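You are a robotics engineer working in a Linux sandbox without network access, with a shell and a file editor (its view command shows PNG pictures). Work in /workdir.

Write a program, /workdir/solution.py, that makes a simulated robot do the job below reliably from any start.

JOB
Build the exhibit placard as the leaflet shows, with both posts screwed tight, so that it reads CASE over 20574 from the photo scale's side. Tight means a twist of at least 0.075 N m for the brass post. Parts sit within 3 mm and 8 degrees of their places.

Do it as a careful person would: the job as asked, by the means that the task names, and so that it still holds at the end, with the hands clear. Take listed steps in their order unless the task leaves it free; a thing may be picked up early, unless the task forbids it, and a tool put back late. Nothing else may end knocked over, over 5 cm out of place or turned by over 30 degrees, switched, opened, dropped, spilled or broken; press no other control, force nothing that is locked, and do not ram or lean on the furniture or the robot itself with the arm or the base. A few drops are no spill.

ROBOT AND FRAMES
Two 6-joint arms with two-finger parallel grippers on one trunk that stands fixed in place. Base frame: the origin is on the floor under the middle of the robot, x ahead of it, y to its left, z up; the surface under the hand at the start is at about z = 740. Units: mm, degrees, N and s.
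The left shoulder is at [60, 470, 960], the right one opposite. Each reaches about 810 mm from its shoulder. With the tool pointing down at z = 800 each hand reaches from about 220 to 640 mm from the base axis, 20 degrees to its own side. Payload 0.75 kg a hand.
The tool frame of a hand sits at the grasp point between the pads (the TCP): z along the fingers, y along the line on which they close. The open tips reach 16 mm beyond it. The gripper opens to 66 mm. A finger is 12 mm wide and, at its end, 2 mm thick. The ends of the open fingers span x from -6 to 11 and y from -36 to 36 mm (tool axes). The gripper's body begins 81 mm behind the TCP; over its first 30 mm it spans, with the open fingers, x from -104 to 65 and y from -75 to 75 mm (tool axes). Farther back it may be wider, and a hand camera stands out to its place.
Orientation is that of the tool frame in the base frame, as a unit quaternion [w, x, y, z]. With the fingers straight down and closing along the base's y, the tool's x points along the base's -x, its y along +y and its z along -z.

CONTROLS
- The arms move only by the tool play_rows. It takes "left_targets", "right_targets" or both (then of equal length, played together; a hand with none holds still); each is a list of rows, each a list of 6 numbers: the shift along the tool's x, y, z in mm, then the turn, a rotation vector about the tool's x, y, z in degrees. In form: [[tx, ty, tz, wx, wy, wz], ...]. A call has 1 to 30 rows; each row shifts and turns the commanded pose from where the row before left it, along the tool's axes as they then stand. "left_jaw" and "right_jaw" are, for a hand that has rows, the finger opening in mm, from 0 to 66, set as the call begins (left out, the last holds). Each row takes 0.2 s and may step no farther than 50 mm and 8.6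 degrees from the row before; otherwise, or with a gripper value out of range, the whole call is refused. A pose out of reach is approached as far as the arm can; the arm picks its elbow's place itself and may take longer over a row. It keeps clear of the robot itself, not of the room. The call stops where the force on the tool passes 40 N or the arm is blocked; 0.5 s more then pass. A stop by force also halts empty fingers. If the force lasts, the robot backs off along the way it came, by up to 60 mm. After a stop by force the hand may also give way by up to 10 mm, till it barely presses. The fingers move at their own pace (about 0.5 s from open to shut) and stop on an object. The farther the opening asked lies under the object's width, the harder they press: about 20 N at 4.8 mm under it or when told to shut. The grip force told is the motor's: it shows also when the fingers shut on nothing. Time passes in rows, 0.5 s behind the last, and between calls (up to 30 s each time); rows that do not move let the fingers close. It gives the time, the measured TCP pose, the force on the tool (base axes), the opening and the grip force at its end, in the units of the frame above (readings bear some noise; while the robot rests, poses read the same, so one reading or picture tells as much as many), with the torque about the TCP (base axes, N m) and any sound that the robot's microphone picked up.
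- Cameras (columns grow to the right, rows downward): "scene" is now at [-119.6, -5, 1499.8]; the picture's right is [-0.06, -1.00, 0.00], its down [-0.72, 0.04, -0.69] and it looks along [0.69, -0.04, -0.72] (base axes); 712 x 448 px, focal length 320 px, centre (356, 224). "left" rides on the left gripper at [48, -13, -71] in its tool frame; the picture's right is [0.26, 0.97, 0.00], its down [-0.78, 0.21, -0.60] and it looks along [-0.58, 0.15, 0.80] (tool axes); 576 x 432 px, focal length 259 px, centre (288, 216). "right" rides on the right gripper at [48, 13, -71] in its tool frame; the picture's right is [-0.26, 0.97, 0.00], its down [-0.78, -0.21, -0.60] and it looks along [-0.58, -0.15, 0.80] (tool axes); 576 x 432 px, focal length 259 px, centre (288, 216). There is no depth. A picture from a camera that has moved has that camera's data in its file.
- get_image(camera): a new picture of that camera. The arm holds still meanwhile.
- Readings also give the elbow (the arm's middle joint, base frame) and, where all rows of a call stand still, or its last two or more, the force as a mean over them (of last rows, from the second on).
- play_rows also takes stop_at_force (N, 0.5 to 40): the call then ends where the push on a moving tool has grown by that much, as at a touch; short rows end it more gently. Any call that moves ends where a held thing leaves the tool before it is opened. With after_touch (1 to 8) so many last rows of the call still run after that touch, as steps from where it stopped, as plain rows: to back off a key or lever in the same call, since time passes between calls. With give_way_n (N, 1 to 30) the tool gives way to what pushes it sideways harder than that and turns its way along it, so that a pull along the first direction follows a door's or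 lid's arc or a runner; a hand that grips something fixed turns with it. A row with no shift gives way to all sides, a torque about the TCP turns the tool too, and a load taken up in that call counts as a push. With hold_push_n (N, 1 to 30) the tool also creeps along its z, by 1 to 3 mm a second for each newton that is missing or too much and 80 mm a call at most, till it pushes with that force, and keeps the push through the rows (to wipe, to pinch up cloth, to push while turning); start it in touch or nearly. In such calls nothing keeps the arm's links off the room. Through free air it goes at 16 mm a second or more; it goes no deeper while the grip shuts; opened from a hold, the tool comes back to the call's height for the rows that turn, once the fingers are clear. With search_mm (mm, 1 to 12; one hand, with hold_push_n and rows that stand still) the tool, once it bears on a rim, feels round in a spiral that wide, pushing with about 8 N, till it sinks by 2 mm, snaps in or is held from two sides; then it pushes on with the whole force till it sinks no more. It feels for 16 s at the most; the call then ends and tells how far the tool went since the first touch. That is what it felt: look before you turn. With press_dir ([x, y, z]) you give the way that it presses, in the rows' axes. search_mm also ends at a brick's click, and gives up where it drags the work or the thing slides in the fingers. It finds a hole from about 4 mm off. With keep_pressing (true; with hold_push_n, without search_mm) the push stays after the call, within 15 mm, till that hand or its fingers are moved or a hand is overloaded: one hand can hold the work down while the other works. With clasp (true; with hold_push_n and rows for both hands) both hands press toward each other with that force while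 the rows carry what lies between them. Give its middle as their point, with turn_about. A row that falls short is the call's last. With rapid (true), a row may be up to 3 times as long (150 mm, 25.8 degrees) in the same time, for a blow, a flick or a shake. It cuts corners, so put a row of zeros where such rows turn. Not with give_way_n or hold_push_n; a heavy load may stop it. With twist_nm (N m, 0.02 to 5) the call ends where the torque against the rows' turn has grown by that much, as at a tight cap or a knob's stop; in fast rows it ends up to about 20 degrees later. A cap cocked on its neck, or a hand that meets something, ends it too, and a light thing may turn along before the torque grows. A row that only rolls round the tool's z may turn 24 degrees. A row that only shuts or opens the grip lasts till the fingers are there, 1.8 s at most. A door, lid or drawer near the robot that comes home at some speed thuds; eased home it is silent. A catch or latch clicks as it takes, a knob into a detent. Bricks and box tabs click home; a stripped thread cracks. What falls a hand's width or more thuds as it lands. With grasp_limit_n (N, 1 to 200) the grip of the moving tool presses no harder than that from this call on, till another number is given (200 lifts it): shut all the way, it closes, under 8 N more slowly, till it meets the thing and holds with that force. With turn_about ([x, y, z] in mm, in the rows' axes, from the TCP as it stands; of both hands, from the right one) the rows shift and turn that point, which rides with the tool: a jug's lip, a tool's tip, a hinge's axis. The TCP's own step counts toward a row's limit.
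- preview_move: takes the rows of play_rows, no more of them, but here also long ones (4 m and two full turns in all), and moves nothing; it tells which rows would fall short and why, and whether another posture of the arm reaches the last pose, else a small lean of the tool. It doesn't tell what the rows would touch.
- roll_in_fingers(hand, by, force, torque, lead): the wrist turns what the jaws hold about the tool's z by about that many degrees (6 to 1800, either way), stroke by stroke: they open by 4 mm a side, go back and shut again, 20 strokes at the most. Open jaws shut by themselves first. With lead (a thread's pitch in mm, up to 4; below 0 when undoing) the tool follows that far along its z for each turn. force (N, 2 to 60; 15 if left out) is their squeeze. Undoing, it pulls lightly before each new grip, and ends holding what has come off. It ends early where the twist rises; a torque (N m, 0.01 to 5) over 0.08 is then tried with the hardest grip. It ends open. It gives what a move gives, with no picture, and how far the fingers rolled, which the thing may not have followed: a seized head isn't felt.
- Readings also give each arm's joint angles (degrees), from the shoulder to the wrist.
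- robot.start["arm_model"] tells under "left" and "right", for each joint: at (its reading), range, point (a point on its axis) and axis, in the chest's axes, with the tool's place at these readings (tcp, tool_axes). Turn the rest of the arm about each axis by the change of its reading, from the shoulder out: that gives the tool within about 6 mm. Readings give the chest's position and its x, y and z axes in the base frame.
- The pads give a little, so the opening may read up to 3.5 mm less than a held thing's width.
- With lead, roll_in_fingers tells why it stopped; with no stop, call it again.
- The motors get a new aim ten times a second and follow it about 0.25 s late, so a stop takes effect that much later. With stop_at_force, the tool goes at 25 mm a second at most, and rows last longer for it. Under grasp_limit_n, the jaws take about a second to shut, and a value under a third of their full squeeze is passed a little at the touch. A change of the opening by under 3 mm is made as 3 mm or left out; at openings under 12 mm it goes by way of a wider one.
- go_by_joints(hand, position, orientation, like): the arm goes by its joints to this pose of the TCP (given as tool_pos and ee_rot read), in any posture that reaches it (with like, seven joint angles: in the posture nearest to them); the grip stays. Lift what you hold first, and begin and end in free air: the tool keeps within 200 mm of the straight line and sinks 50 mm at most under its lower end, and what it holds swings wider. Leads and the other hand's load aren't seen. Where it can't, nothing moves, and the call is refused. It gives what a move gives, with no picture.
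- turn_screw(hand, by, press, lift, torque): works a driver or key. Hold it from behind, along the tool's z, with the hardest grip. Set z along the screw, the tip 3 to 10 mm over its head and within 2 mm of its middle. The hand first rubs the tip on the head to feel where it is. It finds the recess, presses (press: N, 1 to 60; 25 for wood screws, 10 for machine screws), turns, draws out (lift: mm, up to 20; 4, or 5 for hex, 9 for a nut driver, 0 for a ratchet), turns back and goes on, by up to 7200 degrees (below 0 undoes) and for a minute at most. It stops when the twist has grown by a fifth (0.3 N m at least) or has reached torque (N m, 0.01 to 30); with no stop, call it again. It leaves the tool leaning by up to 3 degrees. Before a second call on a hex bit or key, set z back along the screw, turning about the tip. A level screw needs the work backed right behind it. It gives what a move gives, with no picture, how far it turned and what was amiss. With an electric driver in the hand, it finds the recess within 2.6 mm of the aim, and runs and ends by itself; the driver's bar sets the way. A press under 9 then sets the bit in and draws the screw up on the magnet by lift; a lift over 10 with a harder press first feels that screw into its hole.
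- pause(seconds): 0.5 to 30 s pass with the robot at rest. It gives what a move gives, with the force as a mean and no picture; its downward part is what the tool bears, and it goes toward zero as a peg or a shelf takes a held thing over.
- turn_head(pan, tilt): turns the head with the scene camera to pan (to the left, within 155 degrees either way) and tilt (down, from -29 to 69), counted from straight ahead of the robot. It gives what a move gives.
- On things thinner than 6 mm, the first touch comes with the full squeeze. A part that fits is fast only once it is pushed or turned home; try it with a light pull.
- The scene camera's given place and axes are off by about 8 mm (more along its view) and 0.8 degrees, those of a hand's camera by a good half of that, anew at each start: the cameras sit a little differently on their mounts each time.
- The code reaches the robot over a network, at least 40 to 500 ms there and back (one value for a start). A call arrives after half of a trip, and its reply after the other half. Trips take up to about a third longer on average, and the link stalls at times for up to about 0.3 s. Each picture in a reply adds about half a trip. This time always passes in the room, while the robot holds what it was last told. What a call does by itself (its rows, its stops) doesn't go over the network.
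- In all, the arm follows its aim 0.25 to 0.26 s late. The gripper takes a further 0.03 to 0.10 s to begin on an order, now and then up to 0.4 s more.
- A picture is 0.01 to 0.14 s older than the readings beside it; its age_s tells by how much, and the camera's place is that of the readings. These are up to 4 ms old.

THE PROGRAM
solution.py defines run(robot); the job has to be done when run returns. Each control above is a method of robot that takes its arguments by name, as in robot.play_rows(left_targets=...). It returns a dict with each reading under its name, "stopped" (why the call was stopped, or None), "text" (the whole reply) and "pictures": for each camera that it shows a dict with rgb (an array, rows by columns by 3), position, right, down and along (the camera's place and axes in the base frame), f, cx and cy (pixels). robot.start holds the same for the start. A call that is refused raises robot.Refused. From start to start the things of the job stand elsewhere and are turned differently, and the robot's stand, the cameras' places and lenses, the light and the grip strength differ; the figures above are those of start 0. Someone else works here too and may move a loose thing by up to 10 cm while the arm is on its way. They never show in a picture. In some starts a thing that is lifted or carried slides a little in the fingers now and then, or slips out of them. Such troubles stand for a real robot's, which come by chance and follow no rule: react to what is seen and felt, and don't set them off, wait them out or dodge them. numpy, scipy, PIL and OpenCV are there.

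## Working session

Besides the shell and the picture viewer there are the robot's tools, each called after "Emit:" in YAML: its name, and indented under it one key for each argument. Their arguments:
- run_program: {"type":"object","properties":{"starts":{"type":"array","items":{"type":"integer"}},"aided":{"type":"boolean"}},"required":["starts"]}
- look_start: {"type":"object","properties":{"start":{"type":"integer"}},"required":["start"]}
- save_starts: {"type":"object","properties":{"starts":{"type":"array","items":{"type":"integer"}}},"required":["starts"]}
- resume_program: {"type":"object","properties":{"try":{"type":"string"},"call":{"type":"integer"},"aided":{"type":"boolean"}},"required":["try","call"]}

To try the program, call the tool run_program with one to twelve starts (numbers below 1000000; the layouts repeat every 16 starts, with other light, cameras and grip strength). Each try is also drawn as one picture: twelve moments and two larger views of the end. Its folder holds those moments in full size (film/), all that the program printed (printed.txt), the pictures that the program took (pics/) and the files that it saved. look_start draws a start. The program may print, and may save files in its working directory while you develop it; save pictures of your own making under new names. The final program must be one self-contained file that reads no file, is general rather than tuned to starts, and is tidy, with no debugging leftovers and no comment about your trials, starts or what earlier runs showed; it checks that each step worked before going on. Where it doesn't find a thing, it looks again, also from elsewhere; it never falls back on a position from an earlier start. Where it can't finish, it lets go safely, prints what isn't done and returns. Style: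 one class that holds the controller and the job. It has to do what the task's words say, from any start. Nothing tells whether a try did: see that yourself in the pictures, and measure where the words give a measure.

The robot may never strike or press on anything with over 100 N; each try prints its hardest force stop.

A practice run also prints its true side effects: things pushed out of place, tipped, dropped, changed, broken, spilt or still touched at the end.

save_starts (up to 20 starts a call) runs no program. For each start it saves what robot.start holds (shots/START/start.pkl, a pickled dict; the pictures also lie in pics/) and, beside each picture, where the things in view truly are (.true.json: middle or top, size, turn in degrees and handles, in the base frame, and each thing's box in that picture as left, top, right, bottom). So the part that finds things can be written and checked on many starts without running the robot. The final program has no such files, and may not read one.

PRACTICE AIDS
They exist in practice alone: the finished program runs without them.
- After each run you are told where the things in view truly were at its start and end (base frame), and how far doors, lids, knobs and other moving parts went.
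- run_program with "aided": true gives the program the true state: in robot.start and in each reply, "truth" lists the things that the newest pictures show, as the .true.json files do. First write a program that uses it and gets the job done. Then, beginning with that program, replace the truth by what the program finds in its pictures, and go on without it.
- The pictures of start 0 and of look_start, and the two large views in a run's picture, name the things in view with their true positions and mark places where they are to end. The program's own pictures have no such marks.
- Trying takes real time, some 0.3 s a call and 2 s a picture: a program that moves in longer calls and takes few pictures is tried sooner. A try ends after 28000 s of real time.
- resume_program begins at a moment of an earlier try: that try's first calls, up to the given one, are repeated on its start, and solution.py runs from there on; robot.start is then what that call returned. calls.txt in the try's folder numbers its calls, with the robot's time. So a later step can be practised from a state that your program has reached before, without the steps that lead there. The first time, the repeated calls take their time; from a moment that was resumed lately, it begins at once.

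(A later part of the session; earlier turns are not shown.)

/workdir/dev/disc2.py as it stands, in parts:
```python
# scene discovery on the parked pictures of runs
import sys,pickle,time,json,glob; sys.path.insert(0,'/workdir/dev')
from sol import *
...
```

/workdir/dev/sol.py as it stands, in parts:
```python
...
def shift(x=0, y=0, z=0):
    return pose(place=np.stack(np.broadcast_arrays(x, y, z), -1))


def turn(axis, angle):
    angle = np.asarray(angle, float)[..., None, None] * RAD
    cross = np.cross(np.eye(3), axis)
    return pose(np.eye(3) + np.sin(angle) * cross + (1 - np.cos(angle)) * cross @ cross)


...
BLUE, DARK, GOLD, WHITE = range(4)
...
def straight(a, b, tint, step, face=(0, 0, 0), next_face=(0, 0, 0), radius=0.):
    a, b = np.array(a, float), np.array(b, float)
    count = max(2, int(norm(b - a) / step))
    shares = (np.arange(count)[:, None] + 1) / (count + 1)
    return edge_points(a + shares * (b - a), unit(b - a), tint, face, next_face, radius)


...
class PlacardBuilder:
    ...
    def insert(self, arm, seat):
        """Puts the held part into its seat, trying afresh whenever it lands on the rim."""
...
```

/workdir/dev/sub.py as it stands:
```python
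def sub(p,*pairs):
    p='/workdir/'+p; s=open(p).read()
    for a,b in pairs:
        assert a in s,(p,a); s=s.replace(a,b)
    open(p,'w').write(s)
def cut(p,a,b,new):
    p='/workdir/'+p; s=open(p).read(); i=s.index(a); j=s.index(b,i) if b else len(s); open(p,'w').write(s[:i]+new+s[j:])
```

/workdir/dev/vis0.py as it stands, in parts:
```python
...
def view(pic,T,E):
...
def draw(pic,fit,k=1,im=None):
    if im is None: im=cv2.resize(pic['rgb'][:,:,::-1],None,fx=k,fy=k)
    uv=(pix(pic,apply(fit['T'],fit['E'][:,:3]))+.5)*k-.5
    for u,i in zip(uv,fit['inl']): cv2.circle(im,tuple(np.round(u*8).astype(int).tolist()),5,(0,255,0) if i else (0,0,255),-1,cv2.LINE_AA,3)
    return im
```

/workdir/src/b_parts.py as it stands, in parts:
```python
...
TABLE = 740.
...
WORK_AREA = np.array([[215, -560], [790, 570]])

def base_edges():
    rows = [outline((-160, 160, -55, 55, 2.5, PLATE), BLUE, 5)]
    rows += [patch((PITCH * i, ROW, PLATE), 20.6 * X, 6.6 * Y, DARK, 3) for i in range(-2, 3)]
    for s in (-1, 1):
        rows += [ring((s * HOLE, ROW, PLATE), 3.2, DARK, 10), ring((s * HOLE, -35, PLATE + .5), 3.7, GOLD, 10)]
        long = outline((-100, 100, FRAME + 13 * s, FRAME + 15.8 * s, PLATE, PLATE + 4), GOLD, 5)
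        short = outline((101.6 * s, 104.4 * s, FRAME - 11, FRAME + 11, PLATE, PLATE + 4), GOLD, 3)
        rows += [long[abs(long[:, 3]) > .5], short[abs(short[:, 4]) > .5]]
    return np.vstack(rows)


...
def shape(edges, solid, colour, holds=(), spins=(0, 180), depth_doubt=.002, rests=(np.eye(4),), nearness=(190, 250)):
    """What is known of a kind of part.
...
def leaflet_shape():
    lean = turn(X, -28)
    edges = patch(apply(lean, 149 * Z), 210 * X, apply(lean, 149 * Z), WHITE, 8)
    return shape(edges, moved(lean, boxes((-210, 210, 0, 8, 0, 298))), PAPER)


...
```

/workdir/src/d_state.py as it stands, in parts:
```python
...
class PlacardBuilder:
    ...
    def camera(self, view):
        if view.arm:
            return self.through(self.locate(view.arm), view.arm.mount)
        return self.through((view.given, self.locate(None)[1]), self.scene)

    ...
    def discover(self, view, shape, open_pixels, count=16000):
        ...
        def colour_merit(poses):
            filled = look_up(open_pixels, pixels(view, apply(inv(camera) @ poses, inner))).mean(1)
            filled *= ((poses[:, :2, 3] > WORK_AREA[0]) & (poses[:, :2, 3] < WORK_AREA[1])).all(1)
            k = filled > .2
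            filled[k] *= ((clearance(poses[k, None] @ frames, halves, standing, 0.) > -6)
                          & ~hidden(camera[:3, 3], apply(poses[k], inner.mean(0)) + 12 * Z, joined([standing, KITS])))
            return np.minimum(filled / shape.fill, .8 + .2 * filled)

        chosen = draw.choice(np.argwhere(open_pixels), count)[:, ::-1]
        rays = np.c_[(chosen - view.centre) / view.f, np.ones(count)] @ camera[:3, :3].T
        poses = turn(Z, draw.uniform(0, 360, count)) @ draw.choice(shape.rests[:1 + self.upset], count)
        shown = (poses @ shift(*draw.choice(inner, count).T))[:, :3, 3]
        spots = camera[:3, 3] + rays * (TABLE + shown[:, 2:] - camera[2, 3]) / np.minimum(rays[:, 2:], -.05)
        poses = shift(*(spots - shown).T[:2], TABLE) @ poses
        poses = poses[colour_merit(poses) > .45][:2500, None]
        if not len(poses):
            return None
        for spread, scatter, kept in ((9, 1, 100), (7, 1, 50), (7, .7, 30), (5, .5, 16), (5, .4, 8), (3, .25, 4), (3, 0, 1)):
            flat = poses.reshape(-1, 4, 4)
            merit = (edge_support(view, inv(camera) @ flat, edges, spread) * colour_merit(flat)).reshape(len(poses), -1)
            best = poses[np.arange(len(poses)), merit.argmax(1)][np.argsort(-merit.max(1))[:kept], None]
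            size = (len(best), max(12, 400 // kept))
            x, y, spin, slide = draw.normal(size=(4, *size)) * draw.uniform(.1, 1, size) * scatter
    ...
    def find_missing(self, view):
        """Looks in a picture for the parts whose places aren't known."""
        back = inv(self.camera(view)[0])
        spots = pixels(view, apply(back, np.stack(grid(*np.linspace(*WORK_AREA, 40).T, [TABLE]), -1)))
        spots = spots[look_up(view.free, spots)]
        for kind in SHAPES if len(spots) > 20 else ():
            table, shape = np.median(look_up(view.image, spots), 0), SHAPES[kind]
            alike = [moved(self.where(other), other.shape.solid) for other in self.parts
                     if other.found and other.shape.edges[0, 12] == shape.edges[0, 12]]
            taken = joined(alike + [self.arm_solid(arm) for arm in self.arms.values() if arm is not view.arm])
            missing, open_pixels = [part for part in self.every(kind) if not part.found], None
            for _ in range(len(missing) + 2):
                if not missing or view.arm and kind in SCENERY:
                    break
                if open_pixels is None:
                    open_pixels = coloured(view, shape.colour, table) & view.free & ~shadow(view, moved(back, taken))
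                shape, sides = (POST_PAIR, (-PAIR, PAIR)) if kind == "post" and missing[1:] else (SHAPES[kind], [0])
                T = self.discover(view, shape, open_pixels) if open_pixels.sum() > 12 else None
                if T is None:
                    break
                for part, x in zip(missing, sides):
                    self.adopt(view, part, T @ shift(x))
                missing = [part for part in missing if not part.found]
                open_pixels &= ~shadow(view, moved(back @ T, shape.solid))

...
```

View /workdir/v/a.png

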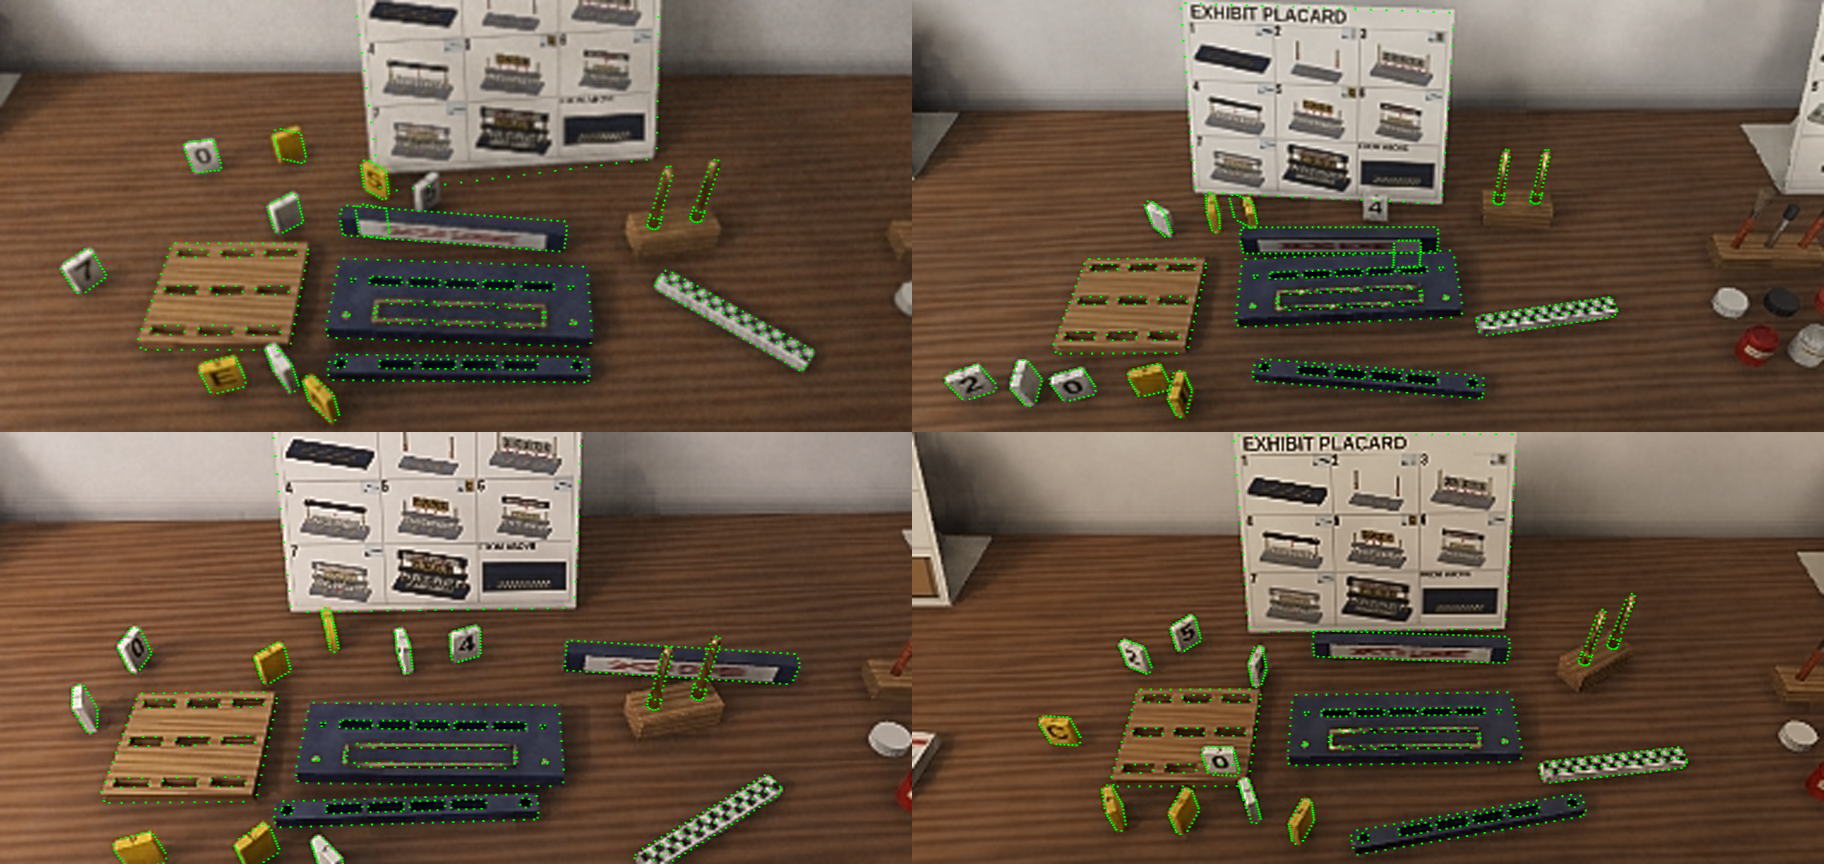

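```bash
cd /workdir && cat > /tmp/ed6.py <<'E'
import sys; sys.path.insert(0,'/workdir/dev')
from sub import *
cut('src/d_state.py','        chosen = draw.choice(np.argwhere','        poses = poses[colour_merit','''        rays = (np.argwhere(open_pixels)[:, ::-1] - view.centre) / view.f @ camera[:3, :2].T + camera[:3, 2]
        rays /= np.minimum(rays[:, 2:], -.05)
        rays = rays[workable(camera[:3, 3] + rays * (TABLE + 30 - camera[2, 3]))]
        if len(rays) < 12:
            return None
        poses = turn(Z, draw.uniform(0, 360, count)) @ draw.choice(shape.rests[:1 + self.upset], count)
        shown = (poses @ shift(*draw.choice(inner, count).T))[:, :3, 3]
        spots = camera[:3, 3] + draw.choice(rays, count) * (TABLE + shown[:, 2:] - camera[2, 3])
        poses = shift(*(spots - shown).T[:2], TABLE) @ poses
''')
sub('src/d_state.py',("filled *= ((poses[:, :2, 3] > WORK_AREA[0]) & (poses[:, :2, 3] < WORK_AREA[1])).all(1)","filled *= workable(poses[:, :3, 3])"),(" if open_pixels.sum() > 12 else None",""))
sub('src/b_parts.py',("def base_edges","""def workable(points):
    return ((points[:, :2] > WORK_AREA[0]) & (points[:, :2] < WORK_AREA[1])).all(1)


def base_edges"""),("WHITE, 8)\n    return shape(edges,","WHITE, 12)\n    edges = np.vstack([edges, straight(-210 * X, 210 * X, BLUE, 6, -Y)])\n    return shape(edges,"))
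E
python3 /tmp/ed6.py; python3 dev/build.py dev/none.py;  python3 dev/disc2.py 019_start1 019_start2 & python3 dev/disc2.py 019_start9 019_start11 > /tmp/o2; wait; cat /tmp/o2
```

```text
019_start1 ['BAD-letter11(17,40)'] cpu 5.9 b.73/.97 l.78/.79 r.87/.91 t.75/.68 s.78/.90 b.66/.83 p.79/.94 p.79/.86 l.93/.93 l.85/.94 l.86/.91 l.80/.58 n.91/.97 n.92/.00 n.90/.82 n.93/.96 n.73/.98
019_start1 [] cpu 5.8 b.70/.97 l.78/.79 r.87/.91 t.72/.68 s.79/.91 b.68/.84 p.77/.94 p.77/.86 l.93/.93 l.86/.91 l.84/.91 l.79/.94 n.91/.90 n.89/.98 n.92/.00 n.91/.99 n.76/.00
019_start1 ['BAD-letter11(17,52)'] cpu 5.8 b.72/.97 l.77/.79 r.87/.90 t.74/.72 s.76/.91 b.67/.82 p.78/.93 p.78/.86 l.93/.97 l.88/.94 l.86/.93 l.79/.54 n.91/.92 n.92/.00 n.92/.93 n.90/.98 n.75/.00
019_start2 ['BAD-number16(298,-32)'] cpu 5.8 b.81/.98 l.80/.81 r.89/.99 t.87/.98 s.83/.99 b.71/.72 p.73/.90 p.73/.91 l.96/.78 l.95/.91 l.93/.88 l.90/.00 n.95/.97 n.93/.00 n.91/.89 n.89/.00 n.78/.97
019_start2 [] cpu 6.0 b.78/.98 l.75/.82 r.88/.99 t.86/.98 s.84/.99 b.72/.72 p.76/.90 p.76/.89 l.95/.86 l.95/.74 l.95/.82 l.92/.00 n.91/.90 n.94/.97 n.92/.00 n.87/.00 n.82/.87
019_start2 ['BAD-number16(298,-31)'] cpu 5.9 b.76/.98 l.81/.82 r.88/.99 t.86/.98 s.85/.99 b.68/.73 p.76/.89 p.76/.91 l.95/.76 l.96/.92 l.92/.86 l.93/.00 n.91/.90 n.94/.97 n.92/.99 n.91/.00 n.79/.00
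019_start9 [] cpu 5.8 b.74/.98 l.68/.87 r.88/.83 t.91/.98 s.79/.96 b.63/.73 p.78/.86 p.78/.80 l.94/.81 l.96/.94 l.95/.90 l.94/.90 n.91/.87 n.91/.98 n.84/.76 n.89/.98 n.87/.00
019_start9 [] cpu 5.8 b.72/.98 l.68/.50 r.89/.84 t.74/.99 s.78/.96 b.64/.75 p.79/.78 p.79/.87 l.95/.93 l.95/.78 l.96/.91 l.94/.93 n.92/.88 n.91/.00 n.84/.69 n.88/.98 n.87/.00
019_start9 [] cpu 5.7 b.72/.98 l.74/.82 r.89/.83 t.89/.98 s.78/.96 b.66/.72 p.78/.79 p.78/.86 l.95/.71 l.94/.79 l.94/.91 l.95/.91 n.92/.00 n.91/.88 n.84/.72 n.91/.98 n.85/.00
019_start11 [] cpu 6.1 b.76/.00 l.72/.82 r.87/.00 t.93/.00 s.75/.99 b.64/.85 p.78/.88 p.78/.87 l.95/.79 l.95/.67 l.94/.00 l.90/.00 n.93/.00 n.91/.91 n.91/.00 n.82/.94 n.80/.95
019_start11 [] cpu 6.0 b.74/.00 l.68/.82 r.86/.00 t.92/.00 s.74/.99 b.68/.84 p.76/.89 p.76/.87 l.95/.80 l.95/.81 l.93/.00 l.92/.00 n.91/.00 n.90/.94 n.91/.00 n.84/.94 n.78/.95
019_start11 [] cpu 6.0 b.74/.00 l.75/.81 r.85/.00 t.92/.00 s.74/.99 b.65/.84 p.76/.89 p.76/.87 l.94/.79 l.96/.66 l.94/.00 l.91/.00 n.91/.00 n.92/.94 n.90/.00 n.82/.96 n.80/.96
```

```bash
cd /workdir && wc -l src/* dev/* 2>/dev/null; cat src/a_head.py src/b_parts.py
```

```text
     284 src/a_head.py
     157 src/b_parts.py
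     171 src/c_pictures.py
     349 src/d_state.py
      75 src/e_motion.py
     120 src/f_travel.py
      96 src/f_u_survey.py
      86 src/g_plan.py
     128 src/h_handle.py
     258 src/j_steps.py
       7 dev/a3.py
      55 dev/base1.py
      32 dev/base2.py
       8 dev/build.py
       9 dev/calls.py
      17 dev/cmdq.py
      29 dev/col.py
      16 dev/crop.py
      82 dev/devlib.py
      31 dev/disc.py
      24 dev/disc2.py
      24 dev/e1.py
      36 dev/e10.py
       8 dev/e11.py
      31 dev/e2.py
      19 dev/e3.py
      29 dev/e4.py
      36 dev/e5.py
      22 dev/e6.py
      51 dev/e7.py
      44 dev/e8.py
      67 dev/e9.py
      24 dev/fing0.py
      51 dev/fing1.py
   17176 dev/fits1.pkl
   20319 dev/fits2.pkl
      18 dev/gl.py
     420 dev/kin.pkl
      15 dev/kin1.py
      54 dev/kin2.py
      45 dev/kin3.py
      14 dev/lay.py
      23 dev/lf.py
       1 dev/none.py
      30 dev/offplan.py
      12 dev/prof.py
      27 dev/rectfit.py
      40 dev/sagfit.py
      14 dev/sagfit2.py
      16 dev/sheet.py
      16 dev/show.py
    1809 dev/sol.py
       7 dev/sub.py
      18 dev/t1.py
      11 dev/t2.py
      18 dev/t3.py
      40 dev/util.py
     101 dev/vis0.py
      75 dev/xlib.py
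   42795 total
"""Builds the exhibit placard with two arms, in the order of the leaflet.

Lengths are in mm and angles in degrees. A pose is a 4x4 matrix, and most helpers also take
stacks of poses. A part's frame sits in the middle of its foot, with x along it, z up and its
front toward -y.
"""
import itertools
from types import SimpleNamespace as Record

import cv2
import numpy as np
from scipy.spatial.transform import Rotation

X, Y, Z = np.eye(3)
RAD = np.pi / 180


# ---------------------------------------------------------------- poses and boxes

def pose(rotation=np.eye(3), place=(0, 0, 0)):
    rotation, place = np.asarray(rotation, float), np.asarray(place, float)
    T = np.zeros(np.broadcast_shapes(rotation.shape[:-2], place.shape[:-1]) + (4, 4))
    T[..., :3, :3], T[..., :3, 3], T[..., 3, 3] = rotation, place, 1
    return T


def shift(x=0, y=0, z=0):
    return pose(place=np.stack(np.broadcast_arrays(x, y, z), -1))


def turn(axis, angle):
    angle = np.asarray(angle, float)[..., None, None] * RAD
    cross = np.cross(np.eye(3), axis)
    return pose(np.eye(3) + np.sin(angle) * cross + (1 - np.cos(angle)) * cross @ cross)


def inv(T):
    back = np.swapaxes(T[..., :3, :3], -1, -2)
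    return pose(back, -(back @ T[..., :3, 3:])[..., 0])


def apply(T, points):
    """Points (k, 3), or one point, seen from the frame in which T is given."""
    points = np.asarray(points, float)
    if points.ndim == 1:
        return T[..., :3, :3] @ points + T[..., :3, 3]
    return points @ np.swapaxes(T[..., :3, :3], -1, -2) + T[..., None, :3, 3]


def twist(v):
    """The pose for a shift and a rotation vector."""
    v = np.asarray(v, float)
    return pose(Rotation.from_rotvec(v[..., 3:] * RAD).as_matrix(), v[..., :3])


def untwist(T):
    return np.concatenate([T[..., :3, 3], Rotation.from_matrix(T[..., :3, :3]).as_rotvec() / RAD], -1)


def adjoint(T):
    """Carries a small twist from the frame T into the frame in which T is given."""
    R = T[:3, :3]
    return np.block([[R, RAD * np.cross(np.eye(3), T[:3, 3]) @ R], [np.zeros((3, 3)), R]])


def between(A, B, shares):
    """Poses on the straight way from A to B."""
    return A @ twist(np.multiply.outer(shares, untwist(inv(A) @ B)))


def norm(v):
    return np.sqrt(np.sum(np.square(v), -1))


def unit(v):
    return v / (norm(v)[..., None] + 1e-9)


def heading(T):
    return np.arctan2(T[1, 0], T[0, 0]) / RAD


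def tilt(T):
    """The angle between a pose's z and the vertical."""
    return np.arccos(np.clip(T[..., 2, 2], -1, 1)) / RAD


def grid(*values):
    """All combinations of the values, as one array for each argument."""
    return [g.ravel() for g in np.meshgrid(*values, indexing="ij")]


def boxes(*spans):
    """Frames and half sizes of boxes, each given as x0, x1, y0, y1, z0, z1."""
    spans = np.array(spans, float).reshape(-1, 3, 2)
    return pose(place=spans.mean(2)), abs(spans[..., 1] - spans[..., 0]) / 2


def moved(T, solid):
    return T @ solid[0], solid[1]


def joined(solids):
    solids = list(solids) + [boxes()]
    return np.concatenate([s[0] for s in solids]), np.concatenate([s[1] for s in solids])


def clearance(frames, halves, solid, enough=40.):
    """The least gap, up to `enough`, between each set of moving boxes (n, k) and the solid."""
    least = np.full(len(frames), enough)
    for frame, half in zip(*solid):
        centres = (frames[..., :3, 3] - frame[:3, 3]) @ frame[:3, :3]
        n, k = np.nonzero(norm(np.maximum(abs(centres) - half, 0)) - norm(halves) < least[:, None])
        if not len(n):
            continue
        t, own = centres[n, k], halves[k]
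        R = frame[:3, :3].T @ frames[n, k, :3, :3]
        size = abs(R)
        gap = np.maximum((abs(t) - half - np.einsum("nij,nj->ni", size, own)).max(1),
                         (abs(np.einsum("ni,nij->nj", t, R)) - own - half @ size).max(1))
        a, b = [1, 2, 0], [2, 0, 1]
        across = (abs(t[:, b, None] * R[:, a] - t[:, a, None] * R[:, b])
                  - half[a, None] * size[:, b] - half[b, None] * size[:, a]
                  - own[:, None, a] * size[:, :, b] - own[:, None, b] * size[:, :, a])
        across = np.where(size < .99, across / np.sqrt(np.maximum(1 - R * R, .01)), -1e3)
        np.minimum.at(least, n, np.maximum(gap, across.max((1, 2))))
    return least


def hidden(eye, points, solid, margin=0.):
    """Which points have one of the solid's boxes between them and the eye."""
    back = inv(solid[0])
    start = apply(back, eye)[:, None]
    way = apply(back, points) - start
    way = np.where(abs(way) < 1e-6, 1e-6, way)
    reach = (solid[1] + margin)[:, None] * np.sign(way)
    enters, leaves = ((-reach - start) / way).max(2), ((reach - start) / way).min(2)
    return ((enters < leaves) & (enters > 0) & (enters < 1)).any(0)


# ---------------------------------------------------------------- the arms

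HANDS = ("left", "right")
SIDE = {"left": 1, "right": -1}
OTHER = {"left": "right", "right": "left"}
DOWN = turn(Y, 180)
UPPER_ARM, FOREARM, WRIST = np.hypot(59.55, 300), 300, 199.74
ELBOW_KINK = np.arctan2(59.55, 300) / RAD
LINKS = ((Z, np.eye(4)), (Y, shift(59.55, 0, 300) @ turn(Y, -90)), (Y, shift(FOREARM)),
         (X, np.eye(4)), (Y, np.eye(4)), (X, shift(WRIST) @ turn(Y, 90)))
JOINT_RANGE = np.array([[-110, -60, 29, -130, 14, -166], [110, 67.5, 150, 130, 120, 166]])
TRIM_LIMIT = np.array([.5, .9, .8, 1, 1, 1])
OPEN = 66
PAD = np.array([3., 0, 6])
FINGER_CORNERS = np.array([[8.47, .42, 18.06], [-1.26, .05, 16.31], [15.93, 19.55, -22], [-20.85, 5.47, -37]])
FINGER_KNUCKLE = np.array([[25, 3, -36], [31, 5, -46], [25, 24, -37], [30, 27, -46], [19, 3, -28]])
FOREARM_BOX = boxes((-20, 330, -35, 35, -35, 35))


def link_frames(q):
    """The frames that the six joints turn, then the tool's, all from the shoulder."""
    T, frames = np.eye(4), []
    for (axis, link), angle in zip(LINKS, np.moveaxis(np.asarray(q, float), -1, 0)):
        frames.append(T @ turn(axis, angle))
        T = frames[-1] @ link
    return frames + [T]


def forward(q):
    return link_frames(q)[-1]


def joint_slopes(q):
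    """The twist of the tool, in its own frame, for a degree of each joint."""
    frames = link_frames(q)
    return np.array([adjoint(inv(frames[-1]) @ frame)[:, 3:] @ axis for frame, (axis, _) in zip(frames, LINKS)]).T


def inverse(T):
    """Joint angles for a tool pose given from the shoulder; a pose too far gets a straight arm."""
    wrist = T[..., :3, 3] - WRIST * T[..., :3, 2]
    far = np.clip(norm(wrist), 60, UPPER_ARM + FOREARM - 1e-6)
    swing = np.arctan2(wrist[..., 1], wrist[..., 0]) / RAD
    bend = np.arccos((far ** 2 - UPPER_ARM ** 2 - FOREARM ** 2) / (2 * UPPER_ARM * FOREARM)) / RAD
    lift = (np.arctan2(norm(wrist[..., :2]), wrist[..., 2])
            - np.arccos((UPPER_ARM ** 2 + far ** 2 - FOREARM ** 2) / (2 * UPPER_ARM * far))) / RAD
    rest = inv(turn(Z, swing) @ turn(Y, lift + bend - 90)) @ T @ turn(Y, -90)
    return np.stack([swing, lift - ELBOW_KINK, bend + ELBOW_KINK,
                     np.arctan2(rest[..., 1, 0], -rest[..., 2, 0]) / RAD,
                     np.arccos(np.clip(rest[..., 0, 0], -1, 1)) / RAD,
                     np.arctan2(rest[..., 0, 1], rest[..., 0, 2]) / RAD], -1)


def joint_room(q):
    """How far the joints are from the nearest end of their working range."""
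    return np.minimum(q - JOINT_RANGE[0], JOINT_RANGE[1] - q).min(-1)


def joint_give(q):
    """How far each joint sags under the arm's weight, and how far a command must lead it before it moves."""
    frames = link_frames(q)
    weights = apply(frames[6], -120 * Z), frames[4][:3, 3], frames[2][:3, 3]
    levers = np.array([np.cross(weights - frame[:3, 3], -Z) @ frame[:3, :3] @ axis / 100
                       for frame, (axis, _) in zip(frames, LINKS)])
    load = (levers * [[0, 0, 0], [.5, .25, .4], [.6, .4, 0], [1, 0, 0], [1, 0, 0], [0, 0, 0]]).sum(1)
    return ([0, .1, 0, 0, .1, 0] + load * [0, .25, .17, .65, .3, 0],
            [.22, .12, .34, .1, .1, .22] + abs(load) * [0, .14, .02, 0, 0, 0])


def finger_boxes(gap):
    steps = ((-3, 10, 5, 8, 17), (-6, 13, 10, -2, 8), (-10, 16, 15, -12, -2), (-15, 21, 22, -26, -12),
             (-24, 31, 29, -75, -26))
    return boxes(*[(x0, x1, s * gap / 2, s * (gap / 2 + thick), z0, z1)
                   for x0, x1, thick, z0, z1 in steps for s in (-1, 1)])


def palm_boxes(hand):
    s = -SIDE[hand]
    return boxes((-16, 35, -76, 76, -101, -75), (28, 68, s, 25 * s, -93, -68), (-36, 24, -24, 24, -165, -100),
                 (-109, -30, -26, 26, -145, -101), (-42, 42, -42, 42, -235, -165))


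# ---------------------------------------------------------------- edge models

# Each edge has a tint: the mix of log colours that is larger inside it than outside.
BLUE, DARK, GOLD, WHITE = range(4)
TINTS = np.array([[-.8, 0, .8], [-.3, -.3, -.3], [0, 1, -1], [0, 0, .8]], np.float32)


def edge_points(points, along, tint, face=(0, 0, 0), next_face=(0, 0, 0), radius=0.):
    """Rows of point, direction, the two faces' normals, tint and rounding.

    An edge shows where just one of its faces is turned to the eye; one without faces always shows.
    """
    columns = [np.broadcast_to(c, points.shape) for c in (points, along, face, next_face)]
    return np.c_[np.hstack(columns), np.full(len(points), tint), np.full(len(points), radius)]


def straight(a, b, tint, step, face=(0, 0, 0), next_face=(0, 0, 0), radius=0.):
    a, b = np.array(a, float), np.array(b, float)
    count = max(2, int(norm(b - a) / step))
    shares = (np.arange(count)[:, None] + 1) / (count + 1)
    return edge_points(a + shares * (b - a), unit(b - a), tint, face, next_face, radius)


def outline(span, tint, step, radius=0.):
    """The edges of a box with rounded corners, as seen against what lies behind it."""
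    (frame,), (half,) = boxes(span)
    half, rows = half - radius, []
    for i, j in ((0, 1), (1, 2), (2, 0)):
        for u, v in itertools.product((-1, 1), repeat=2):
            face, next_face = u * np.eye(3)[i], v * np.eye(3)[j]
            middle, reach = frame[:3, 3] + (face + next_face) * half, np.cross(face, next_face) * half
            rows.append(straight(middle - reach, middle + reach, tint, step, face, next_face, radius))
    return np.vstack(rows)


def patch(middle, u, v, tint, step):
    """The edges of a flat rectangle with half sides u and v, which faces along u x v."""
    corners = [np.array(middle, float) + s * u + t * v for s, t in ((-1, -1), (1, -1), (1, 1), (-1, 1))]
    return np.vstack([straight(corners[i - 1], corners[i], tint, step, unit(np.cross(u, v))) for i in range(4)])


def ring(middle, radius, tint, count, face=Z, rim=False):
    """The edge of a flat disc, or with `rim` that of a rod's end."""
    angles = np.arange(count) * 2 * np.pi / count
    out = np.c_[np.cos(angles), np.sin(angles), np.zeros(count)]
    return edge_points(np.array(middle) + radius * out, np.cross(face, out), tint, face, out * rim)


def rod(z0, z1, radius, tint, step):
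    return np.vstack([straight(a * Z, b * Z, tint, step, radius=radius) for a, b in ((z0, z1), (z1, z0))])


def finger_edges(gap):
    rows = []
    for side in (-1, 1):
        tip, heel, outer, inner = (FINGER_CORNERS + Y * gap / 2) * [1, side, 1]
        for a, b in ((tip + .6 * (outer - tip), tip), (.8 * tip + .2 * heel, .25 * tip + .75 * heel),
                     (heel, heel + .9 * (inner - heel))):
            rows.append(straight(*(a, b)[::side], DARK, 1.))
    return np.vstack(rows)


# ---------------------------------------------------------------- the parts

TABLE = 740.
PLATE = 24.
ROW = 20.
PITCH = 48.
HOLE = 138.
FRAME = -29.
SLOT = 12.
STUB = 10.
SHOULDER = 50.
POST = 132.
THREAD = 4.
SOCKET = 22.
STORED = 30.
PAIR = 30.
TILES = ("number", "letter")
BARS = ("rail", "title", "scale")
SPREAD = 20
RELEASE = 12
RELAY = 3
HOVER = 16
TIGHT = .075
SCALE_ROLL = 28
NUDGED = np.diag([7, 7, .1, .1, .1, 4]) ** 2

TEXT = {"number": "20574", "letter": "CASE"}

# The other kits at the table's two ends; with them the table, the wall behind it and the robot's trunk.
KITS = boxes((150, 1200, 680, 1200, TABLE, TABLE + 80), (335, 455, 565, 680, TABLE, TABLE + 22),
             (660, 1200, 600, 1200, TABLE, TABLE + 270), (150, 1200, -1200, -600, TABLE, TABLE + 50),
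             (335, 480, -600, -480, TABLE, TABLE + 50), (515, 1200, -1200, -480, TABLE, TABLE + 160))
ROOM = joined([KITS, boxes((150, 1200, -1200, 1200, 0, TABLE), (850, 1200, -1200, 1200, TABLE, 2000),
                           (-200, 140, -560, 560, 0, 910), (-200, 40, -100, 100, 910, 1600))])
WORK_AREA = np.array([[215, -560], [790, 570]])


def workable(points):
    return ((points[:, :2] > WORK_AREA[0]) & (points[:, :2] < WORK_AREA[1])).all(1)


def base_edges():
    rows = [outline((-160, 160, -55, 55, 2.5, PLATE), BLUE, 5)]
    rows += [patch((PITCH * i, ROW, PLATE), 20.6 * X, 6.6 * Y, DARK, 3) for i in range(-2, 3)]
    for s in (-1, 1):
        rows += [ring((s * HOLE, ROW, PLATE), 3.2, DARK, 10), ring((s * HOLE, -35, PLATE + .5), 3.7, GOLD, 10)]
        long = outline((-100, 100, FRAME + 13 * s, FRAME + 15.8 * s, PLATE, PLATE + 4), GOLD, 5)
        short = outline((101.6 * s, 104.4 * s, FRAME - 11, FRAME + 11, PLATE, PLATE + 4), GOLD, 3)
        rows += [long[abs(long[:, 3]) > .5], short[abs(short[:, 4]) > .5]]
    return np.vstack(rows)


def rail_edges():
    return np.vstack([outline((-152, 152, -12, 12, 0, 18), BLUE, 4)]
                     + [patch((PITCH * (i - 1.5), 0, 18), 20.6 * X, 6.6 * Y, DARK, 3) for i in range(4)]
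                     + [ring((s * HOLE, 0, 18), 6.8, DARK, 16) for s in (-1, 1)])


def title_edges():
    return outline((-152, 152, -11, 11, 0, 36), BLUE, 3)


def scale_edges():
    squares = np.vstack([patch((x, 5 if i % 2 == 0 else -5, 16), 5 * X, 5 * Y, DARK, 3)
                         for i, x in enumerate(range(-95, 100, 10))])
    rim = outline((-100, 100, -12, 12, 0, 16), WHITE, 3)
    return np.vstack([rim, squares[(abs(squares[:, 4]) > .5) & (abs(squares[:, 0]) < 99)]])


def block_edges():
    slots = [patch((x, y, 16), 21 * X, 7 * Y, DARK, 6) for x in (-58, 0, 58) for y in (-62, 0, 62)]
    return np.vstack(slots + [outline((-90, 90, -80, 80, 0, 16), GOLD, 5)])


def post_edges(foot):
    """The edges of a post that shows from the height `foot` up."""
    shoulder = ring(SHOULDER * Z, 7.9, DARK, 24, rim=True)
    shoulder = edge_points(shoulder[:, :3], -shoulder[:, 3:6], DARK, shoulder[:, 9:12])
    return np.vstack([rod(SHOULDER + 8, POST - 5, 5.6, GOLD, 3), rod(foot, SHOULDER, 7.7, GOLD, 2.5), shoulder,
                      ring(POST * Z, 3.6, GOLD, 14, rim=True), ring(foot * Z, 7.8, GOLD, 40, -Z, rim=True)])


def grips(width, along, height, spins, leans, cost=0., back=0.):
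    """Tool poses, in a part's frame, that have the pads on it. A negative lean puts the camera low."""
    x, spin, lean = grid(along, spins, leans)
    poses = shift(x, 0, height) @ turn(Z, spin) @ turn(Y, lean) @ DOWN @ shift(*-PAD - back * Z)
    return Record(width=width, poses=poses, costs=cost + abs(x) / 25 + np.maximum(lean, 0) / 60)


def shape(edges, solid, colour, holds=(), spins=(0, 180), depth_doubt=.002, rests=(np.eye(4),), nearness=(190, 250)):
    """What is known of a kind of part.

    `colour` is the least of each tint that it has over the table, and the share of it that has them.
    `spins` are the turns that leave it the same, `rests` the ways it may lie; `depth_doubt` tells how well
    one picture ranges it, and `nearness` how far off to look at it.
    """
    return Record(edges=edges, solid=solid, colour=np.array(colour[:4]), fill=colour[4], grips=holds, spins=turn(Z, spins),
                  depth_doubt=depth_doubt, rests=np.array(rests), nearness=nearness)


def bar_shape(edges, length, width, height, colour, pad):
    holds = [grips(width, (-22, 0, 22), pad, (0, 180), range(-35, 36, 7))]
    return shape(edges, boxes((-length / 2, length / 2, -width / 2, width / 2, 0, height)), colour, holds)


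def tile_shape(tint, colour):
    span = (-20, 20, -6, 6, 0, 50)
    holds = [grips(12, [0], 38, (0, 180), range(-50, 51, 10)),
             grips(40, [0], 38, (90, 270), range(-45, 46, 15), cost=1, back=7)]
    rests = [np.eye(4), shift(z=6) @ turn(X, 90)]
    return shape(outline(span, tint, 2, 1.5), boxes(span), colour, holds, [0], .008, rests, (130, 170))


def post_shape(foot):
    holds = [grips(16, [0], 45, [0], (-30, -40, -50)), grips(16, [0], 38, [0], (-50, -60), cost=2, back=7)]
    solid = boxes((-6, 6, -6, 6, foot - STUB, POST), (-8, 8, -8, 8, foot, SHOULDER))
    return shape(post_edges(foot), solid, BRASS, holds, range(0, 360, 15), .025, [shift(z=6)], (150, 200))


def leaflet_shape():
    lean = turn(X, -28)
    edges = patch(apply(lean, 149 * Z), 210 * X, apply(lean, 149 * Z), WHITE, 12)
    edges = np.vstack([edges, straight(-210 * X, 210 * X, BLUE, 6, -Y)])
    return shape(edges, moved(lean, boxes((-210, 210, 0, 8, 0, 298))), PAPER)


def pair_shape(post):
    """Two stored posts side by side."""
    sides = [shift(x) for x in (-PAIR, PAIR)]
    edges = np.vstack([np.c_[apply(side, post.edges[:, :3]), post.edges[:, 3:]] for side in sides])
    solid = joined(moved(side, (post.solid[0][:1], post.solid[1][:1])) for side in sides)
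    return shape(edges, solid, BRASS, rests=post.rests)


NAVY, LABELLED = (.4, -.15, -9, -9, .7), (.2, -9, -9, -9, .7)
PAPER, CHEQUERED = (.14, -9, -9, .12, .7), (.14, -9, -9, .12, .5)
YELLOW, BRASS, WOOD = (-9, -9, .42, -9, .75), (-9, -9, .2, -9, .6), (-9, -9, .07, .08, .6)
SHAPES = {
    "base": shape(base_edges(), boxes((-160, 160, -55, 55, 0, PLATE)), NAVY, nearness=(200, 280)),
    "leaflet": leaflet_shape(),
    "rail": bar_shape(rail_edges(), 304, 24, 18, NAVY, 15),
    "title": bar_shape(title_edges(), 304, 22, 36, LABELLED, 25),
    "scale": bar_shape(scale_edges(), 200, 24, 16, CHEQUERED, 17),
    "block": shape(block_edges(), boxes((-90, 90, -80, 80, 0, 16)), WOOD),
    "post": post_shape(STORED),
    "letter": tile_shape(GOLD, YELLOW),
    "number": tile_shape(WHITE, PAPER),
}
COUNTS = {"letter": 4, "number": 5, "post": 2}
SCENERY = ("leaflet", "block")
BARE_POST, POST_PAIR = post_shape(STUB), pair_shape(SHAPES["post"])
PASSING_GRIPS = grips(11, [0], POST - 14, [0], (-50, -60))

# The turns that leave a tile's outline the same; and where its two glyphs are: middle, right, up and height.
FLIPS = shift(z=25) @ np.array([np.eye(4), turn(Z, 180), turn(Y, 180), turn(X, 180)]) @ shift(z=-25)
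MARKS = (((0, -6, 30.5), X, Z, 29), ((0, 0, 50), X, Y, 8.6))
```

```bash
cd /workdir && cat src/c_pictures.py
```

```text
# ---------------------------------------------------------------- pictures

def pixels(view, points):
    """Where points given in the camera's frame lie in its picture."""
    return points[..., :2] / np.maximum(points[..., 2:], 1e-3) * view.f + view.centre


def sample(image, uv):
    flat = uv.reshape(len(uv), -1, 2).astype(np.float32)
    values = cv2.remap(image, flat[..., 0], flat[..., 1], cv2.INTER_LINEAR, borderMode=cv2.BORDER_REPLICATE)
    return values.reshape(uv.shape[:-1] + image.shape[2:])


def look_up(image, uv):
    """The nearest pixels' values; places beyond the picture read as its border."""
    rows, columns = image.shape[:2]
    return image[np.clip(uv[..., 1] + .5, 0, rows - 1).astype(int), np.clip(uv[..., 0] + .5, 0, columns - 1).astype(int)]


def project(view, T, edges):
    """Edges of a part posed at T from the camera: points, pixels, outward normals, and which show."""
    sight = unit(inv(T)[..., None, :3, 3] - edges[:, :3])
    first = ((sight * edges[:, 6:9]).sum(-1) > .03) | ~edges[:, 6:9].any(1)
    second = (sight * edges[:, 9:12]).sum(-1) > .03
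    out = unit(np.cross(edges[:, 3:6], sight)) * np.where(first, 1., -1.)[..., None]
    points = apply(T, edges[:, :3] + edges[:, 13:] * out)
    normals = unit((out @ np.swapaxes(T[..., :3, :3], -1, -2))[..., :2])
    uv = pixels(view, points)
    return points, uv, normals, (first != second) & (points[..., 2] > 15) & look_up(view.free, uv)


def edge_slopes(view, T, points, normals):
    """How far each edge point moves along its normal for a small twist of the part."""
    push = np.c_[normals, -(normals * points[:, :2]).sum(1) / points[:, 2]] * view.f / points[:, 2:]
    return np.c_[push @ T[:3, :3], RAD * np.cross(points - T[:3, 3], push) @ T[:3, :3]]


def find_edges(view, uv, normals, tints, reach):
    """The offset of the best edge along each normal, and how far it can be trusted."""
    steps = np.arange(-reach - 2.5, reach + 2.6, .5)
    along = np.c_[-normals[:, 1], normals[:, 0]]
    places = (uv[:, None, None] + steps[:, None, None] * normals[:, None, None]
              + np.array([-1., 0, 1])[:, None] * along[:, None, None])
    colours = sample(view.image, places).mean(2)
    level = np.einsum("nsc,nc->ns", np.log(colours + 10), TINTS[tints])
    drop = level[:, 3:-7] - level[:, 7:-3]
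    peak = (drop >= level[:, 2:-8] - level[:, 6:-4]) & (drop > level[:, 4:-6] - level[:, 8:-2])
    merit = peak * np.minimum(drop, .25 + .15 * drop) * np.exp(-.5 * (steps[5:-5] / reach) ** 2)
    each, best = np.arange(len(uv)), merit.argmax(1)
    around = colours[each[:, None], best[:, None] + np.arange(11)]
    profile = np.einsum("nsc,nc->ns", around, around[:, 2] - around[:, 8])
    slope = profile[:, :-4] - profile[:, 4:]
    top = slope[:, 1:-1].argmax(1) + 1
    a, b, c = (slope[each, top + k] for k in (-1, 0, 1))
    offset = steps[best + top + 2] + np.clip(.25 * (a - c) / np.minimum(a - 2 * b + c, -1e-6), -.5, .5)
    strength = merit[each, best]
    return offset, (strength > .05) * np.minimum(strength / .2, 1)


def edge_maps(view, tint, spread):
    """For eight directions, how near each pixel is to an edge of that tint that faces that way."""
    if (tint, spread) not in view.maps:
        level = np.log(cv2.GaussianBlur(view.image, (0, 0), view.blur) + 10) @ TINTS[tint]
        gx, gy = (-cv2.Sobel(level, cv2.CV_32F, *order) / 8 for order in ((1, 0), (0, 1)))
        size = np.hypot(gx, gy) + 1e-6
        strength = np.clip((size - .015) / .05, 0, 1) * view.free
        disc = cv2.getStructuringElement(cv2.MORPH_ELLIPSE, (spread | 1, spread | 1))
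        layers = []
        for angle in np.arange(8) * np.pi / 4:
            facing = np.clip(((gx * np.cos(angle) + gy * np.sin(angle)) / size - .75) / .15, 0, 1)
            layer = cv2.dilate((255 * strength * facing).astype(np.uint8), disc)
            layers.append(cv2.GaussianBlur(layer, (0, 0), spread / 2.5))
        view.maps[tint, spread] = np.array(layers)
    return view.maps[tint, spread]


def edge_support(view, T, edges, spread):
    """For each pose, the share of the part's edges that the picture bears out."""
    _, uv, normals, shown = project(view, T, edges)
    rows, columns = view.free.shape
    u, v = np.clip(uv[..., 0] + .5, 0, columns - 1).astype(int), np.clip(uv[..., 1] + .5, 0, rows - 1).astype(int)
    way = np.round(np.arctan2(normals[..., 1], normals[..., 0]) * 4 / np.pi).astype(int) % 8
    support = np.zeros(u.shape)
    for tint in np.unique(edges[:, 12]).astype(int):
        k = edges[:, 12] == tint
        support[:, k] = edge_maps(view, tint, spread)[way[:, k], v[:, k], u[:, k]] / 255
    count = shown.sum(1)
    return (support * shown).sum(1) / (.7 * count + .3 * count.max() + 1)


def some_edges(edges, rng, count=140):
    """A sample of edge points in which a part's short sides count as well as its long ones."""
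    way = abs(edges[:, 3:6]).argmax(1)
    return edges[np.argsort(rng.exponential(size=len(edges)) * np.bincount(way)[way])[:count]]


def search(view, T, edges, cover, rng, count=1500):
    """The likeliest twists of a part from T, best first, within the given covariance."""
    edges = some_edges(edges, rng)
    root = np.linalg.cholesky(cover + 1e-6 * np.eye(6))
    guesses, scatter = rng.normal(size=(count, 6)) * 1.25, .45
    for spread in (9, 6, 6, 3, 3):
        merit = edge_support(view, T @ twist(guesses @ root.T), edges, spread) - .006 * norm(guesses) ** 2
        best = guesses[np.argsort(-merit)[:20]]
        guesses = np.vstack([best, np.repeat(best, 20, 0) + rng.normal(size=(400, 6)) * scatter
                             * rng.uniform(.2, 1, (400, 1))])
        scatter *= .6
    return best @ root.T


def fit_edges(view, T, edges, cover, start, reaches):
    """Draws a part's edges onto the picture's, starting at a twist from the expected pose T."""
    prior, change = np.linalg.inv(cover + 1e-6 * np.eye(6)), np.array(start, float)
    for reach in reaches:
        now = T @ twist(change)
        points, uv, normals, shown = project(view, now, edges)
        if shown.sum() < 10:
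            return None
        offset, trust = find_edges(view, uv[shown], normals[shown], edges[shown, 12].astype(int), reach)
        slopes = edge_slopes(view, now, points[shown], normals[shown])
        slopes[:, :3] = slopes[:, :3] @ twist(change)[:3, :3].T
        wanted = offset + slopes @ change
        for share in (.7, .45, .3, .25):
            miss = wanted - slopes @ change
            weights = trust / (1 + (miss / (share * max(reach, 3))) ** 2) ** 2 / (.4 + shown.sum() / 250)
            weight = slopes.T @ (slopes * weights[:, None])
            pull = slopes.T @ (weights * wanted)
            change = np.linalg.solve(weight + prior, pull)
    agrees = (trust > 0) & (abs(wanted - slopes @ change) < 1.2)
    return Record(change=change, weight=weight, pull=pull, share=agrees.mean(), count=agrees.sum(),
                  surprise=change @ prior @ change, uv=uv[shown], agrees=agrees)


def coloured(view, colour, table):
    """Which pixels have at least the given tints, counted from the table's colour."""
    return (np.log((cv2.GaussianBlur(view.image, (0, 0), view.blur) + 10) / (table + 10)) @ TINTS.T > colour).all(-1)


def shadow(view, solid):
    """The pixels that boxes, given in the camera's frame, cover."""
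    covered = np.zeros(view.free.shape, np.uint8)
    for frame, half in zip(*solid):
        corners = apply(frame, np.stack(grid(*[(-1, 1)] * 3), -1) * (half + 2))
        if corners[:, 2].max() > 20:
            corners[:, 2] = np.maximum(corners[:, 2], 20)
            cv2.fillConvexPoly(covered, cv2.convexHull(pixels(view, corners).round().astype(np.int32)), 1)
    return covered > 0


def glyph_image(glyph):
    """A glyph as dark strokes, 24 pixels high."""
    canvas = np.zeros((200, 200), np.uint8)
    cv2.putText(canvas, glyph, (40, 150), cv2.FONT_HERSHEY_SIMPLEX, 4, 255, 14)
    x, y, width, height = cv2.boundingRect(canvas)
    width_wanted = 16 if glyph.isdigit() else 24 if glyph in "CA" else 20
    ink = cv2.resize(canvas[y:y + height, x:x + width], (width_wanted, 24), interpolation=cv2.INTER_AREA)
    return -cv2.GaussianBlur(np.pad(ink, [[1], [13 - width_wanted // 2]]).astype(np.float32), (0, 0), .8)


def finger_mask(view, mount, gap):
    """Which pixels of a hand camera's picture look past its own fingers."""
    free = np.ones(view.free.shape, np.uint8)
    for side in (-1, 1):
        corners = np.vstack([FINGER_CORNERS, FINGER_KNUCKLE])
        uv = pixels(view, apply(inv(mount), (corners + Y * gap / 2) * [1, side, 1]))
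        far = [uv[1] + (uv[3] - uv[1]) * 4, uv[0] + (uv[2] - uv[0]) * 8]
        for hull in (uv[:4], uv[3:]):
            cv2.fillConvexPoly(free, cv2.convexHull(np.vstack([hull, far]).clip(-9000, 9000).astype(np.int32)), 0)
    return cv2.erode(free, np.ones((7, 7), np.uint8)) > 0
```

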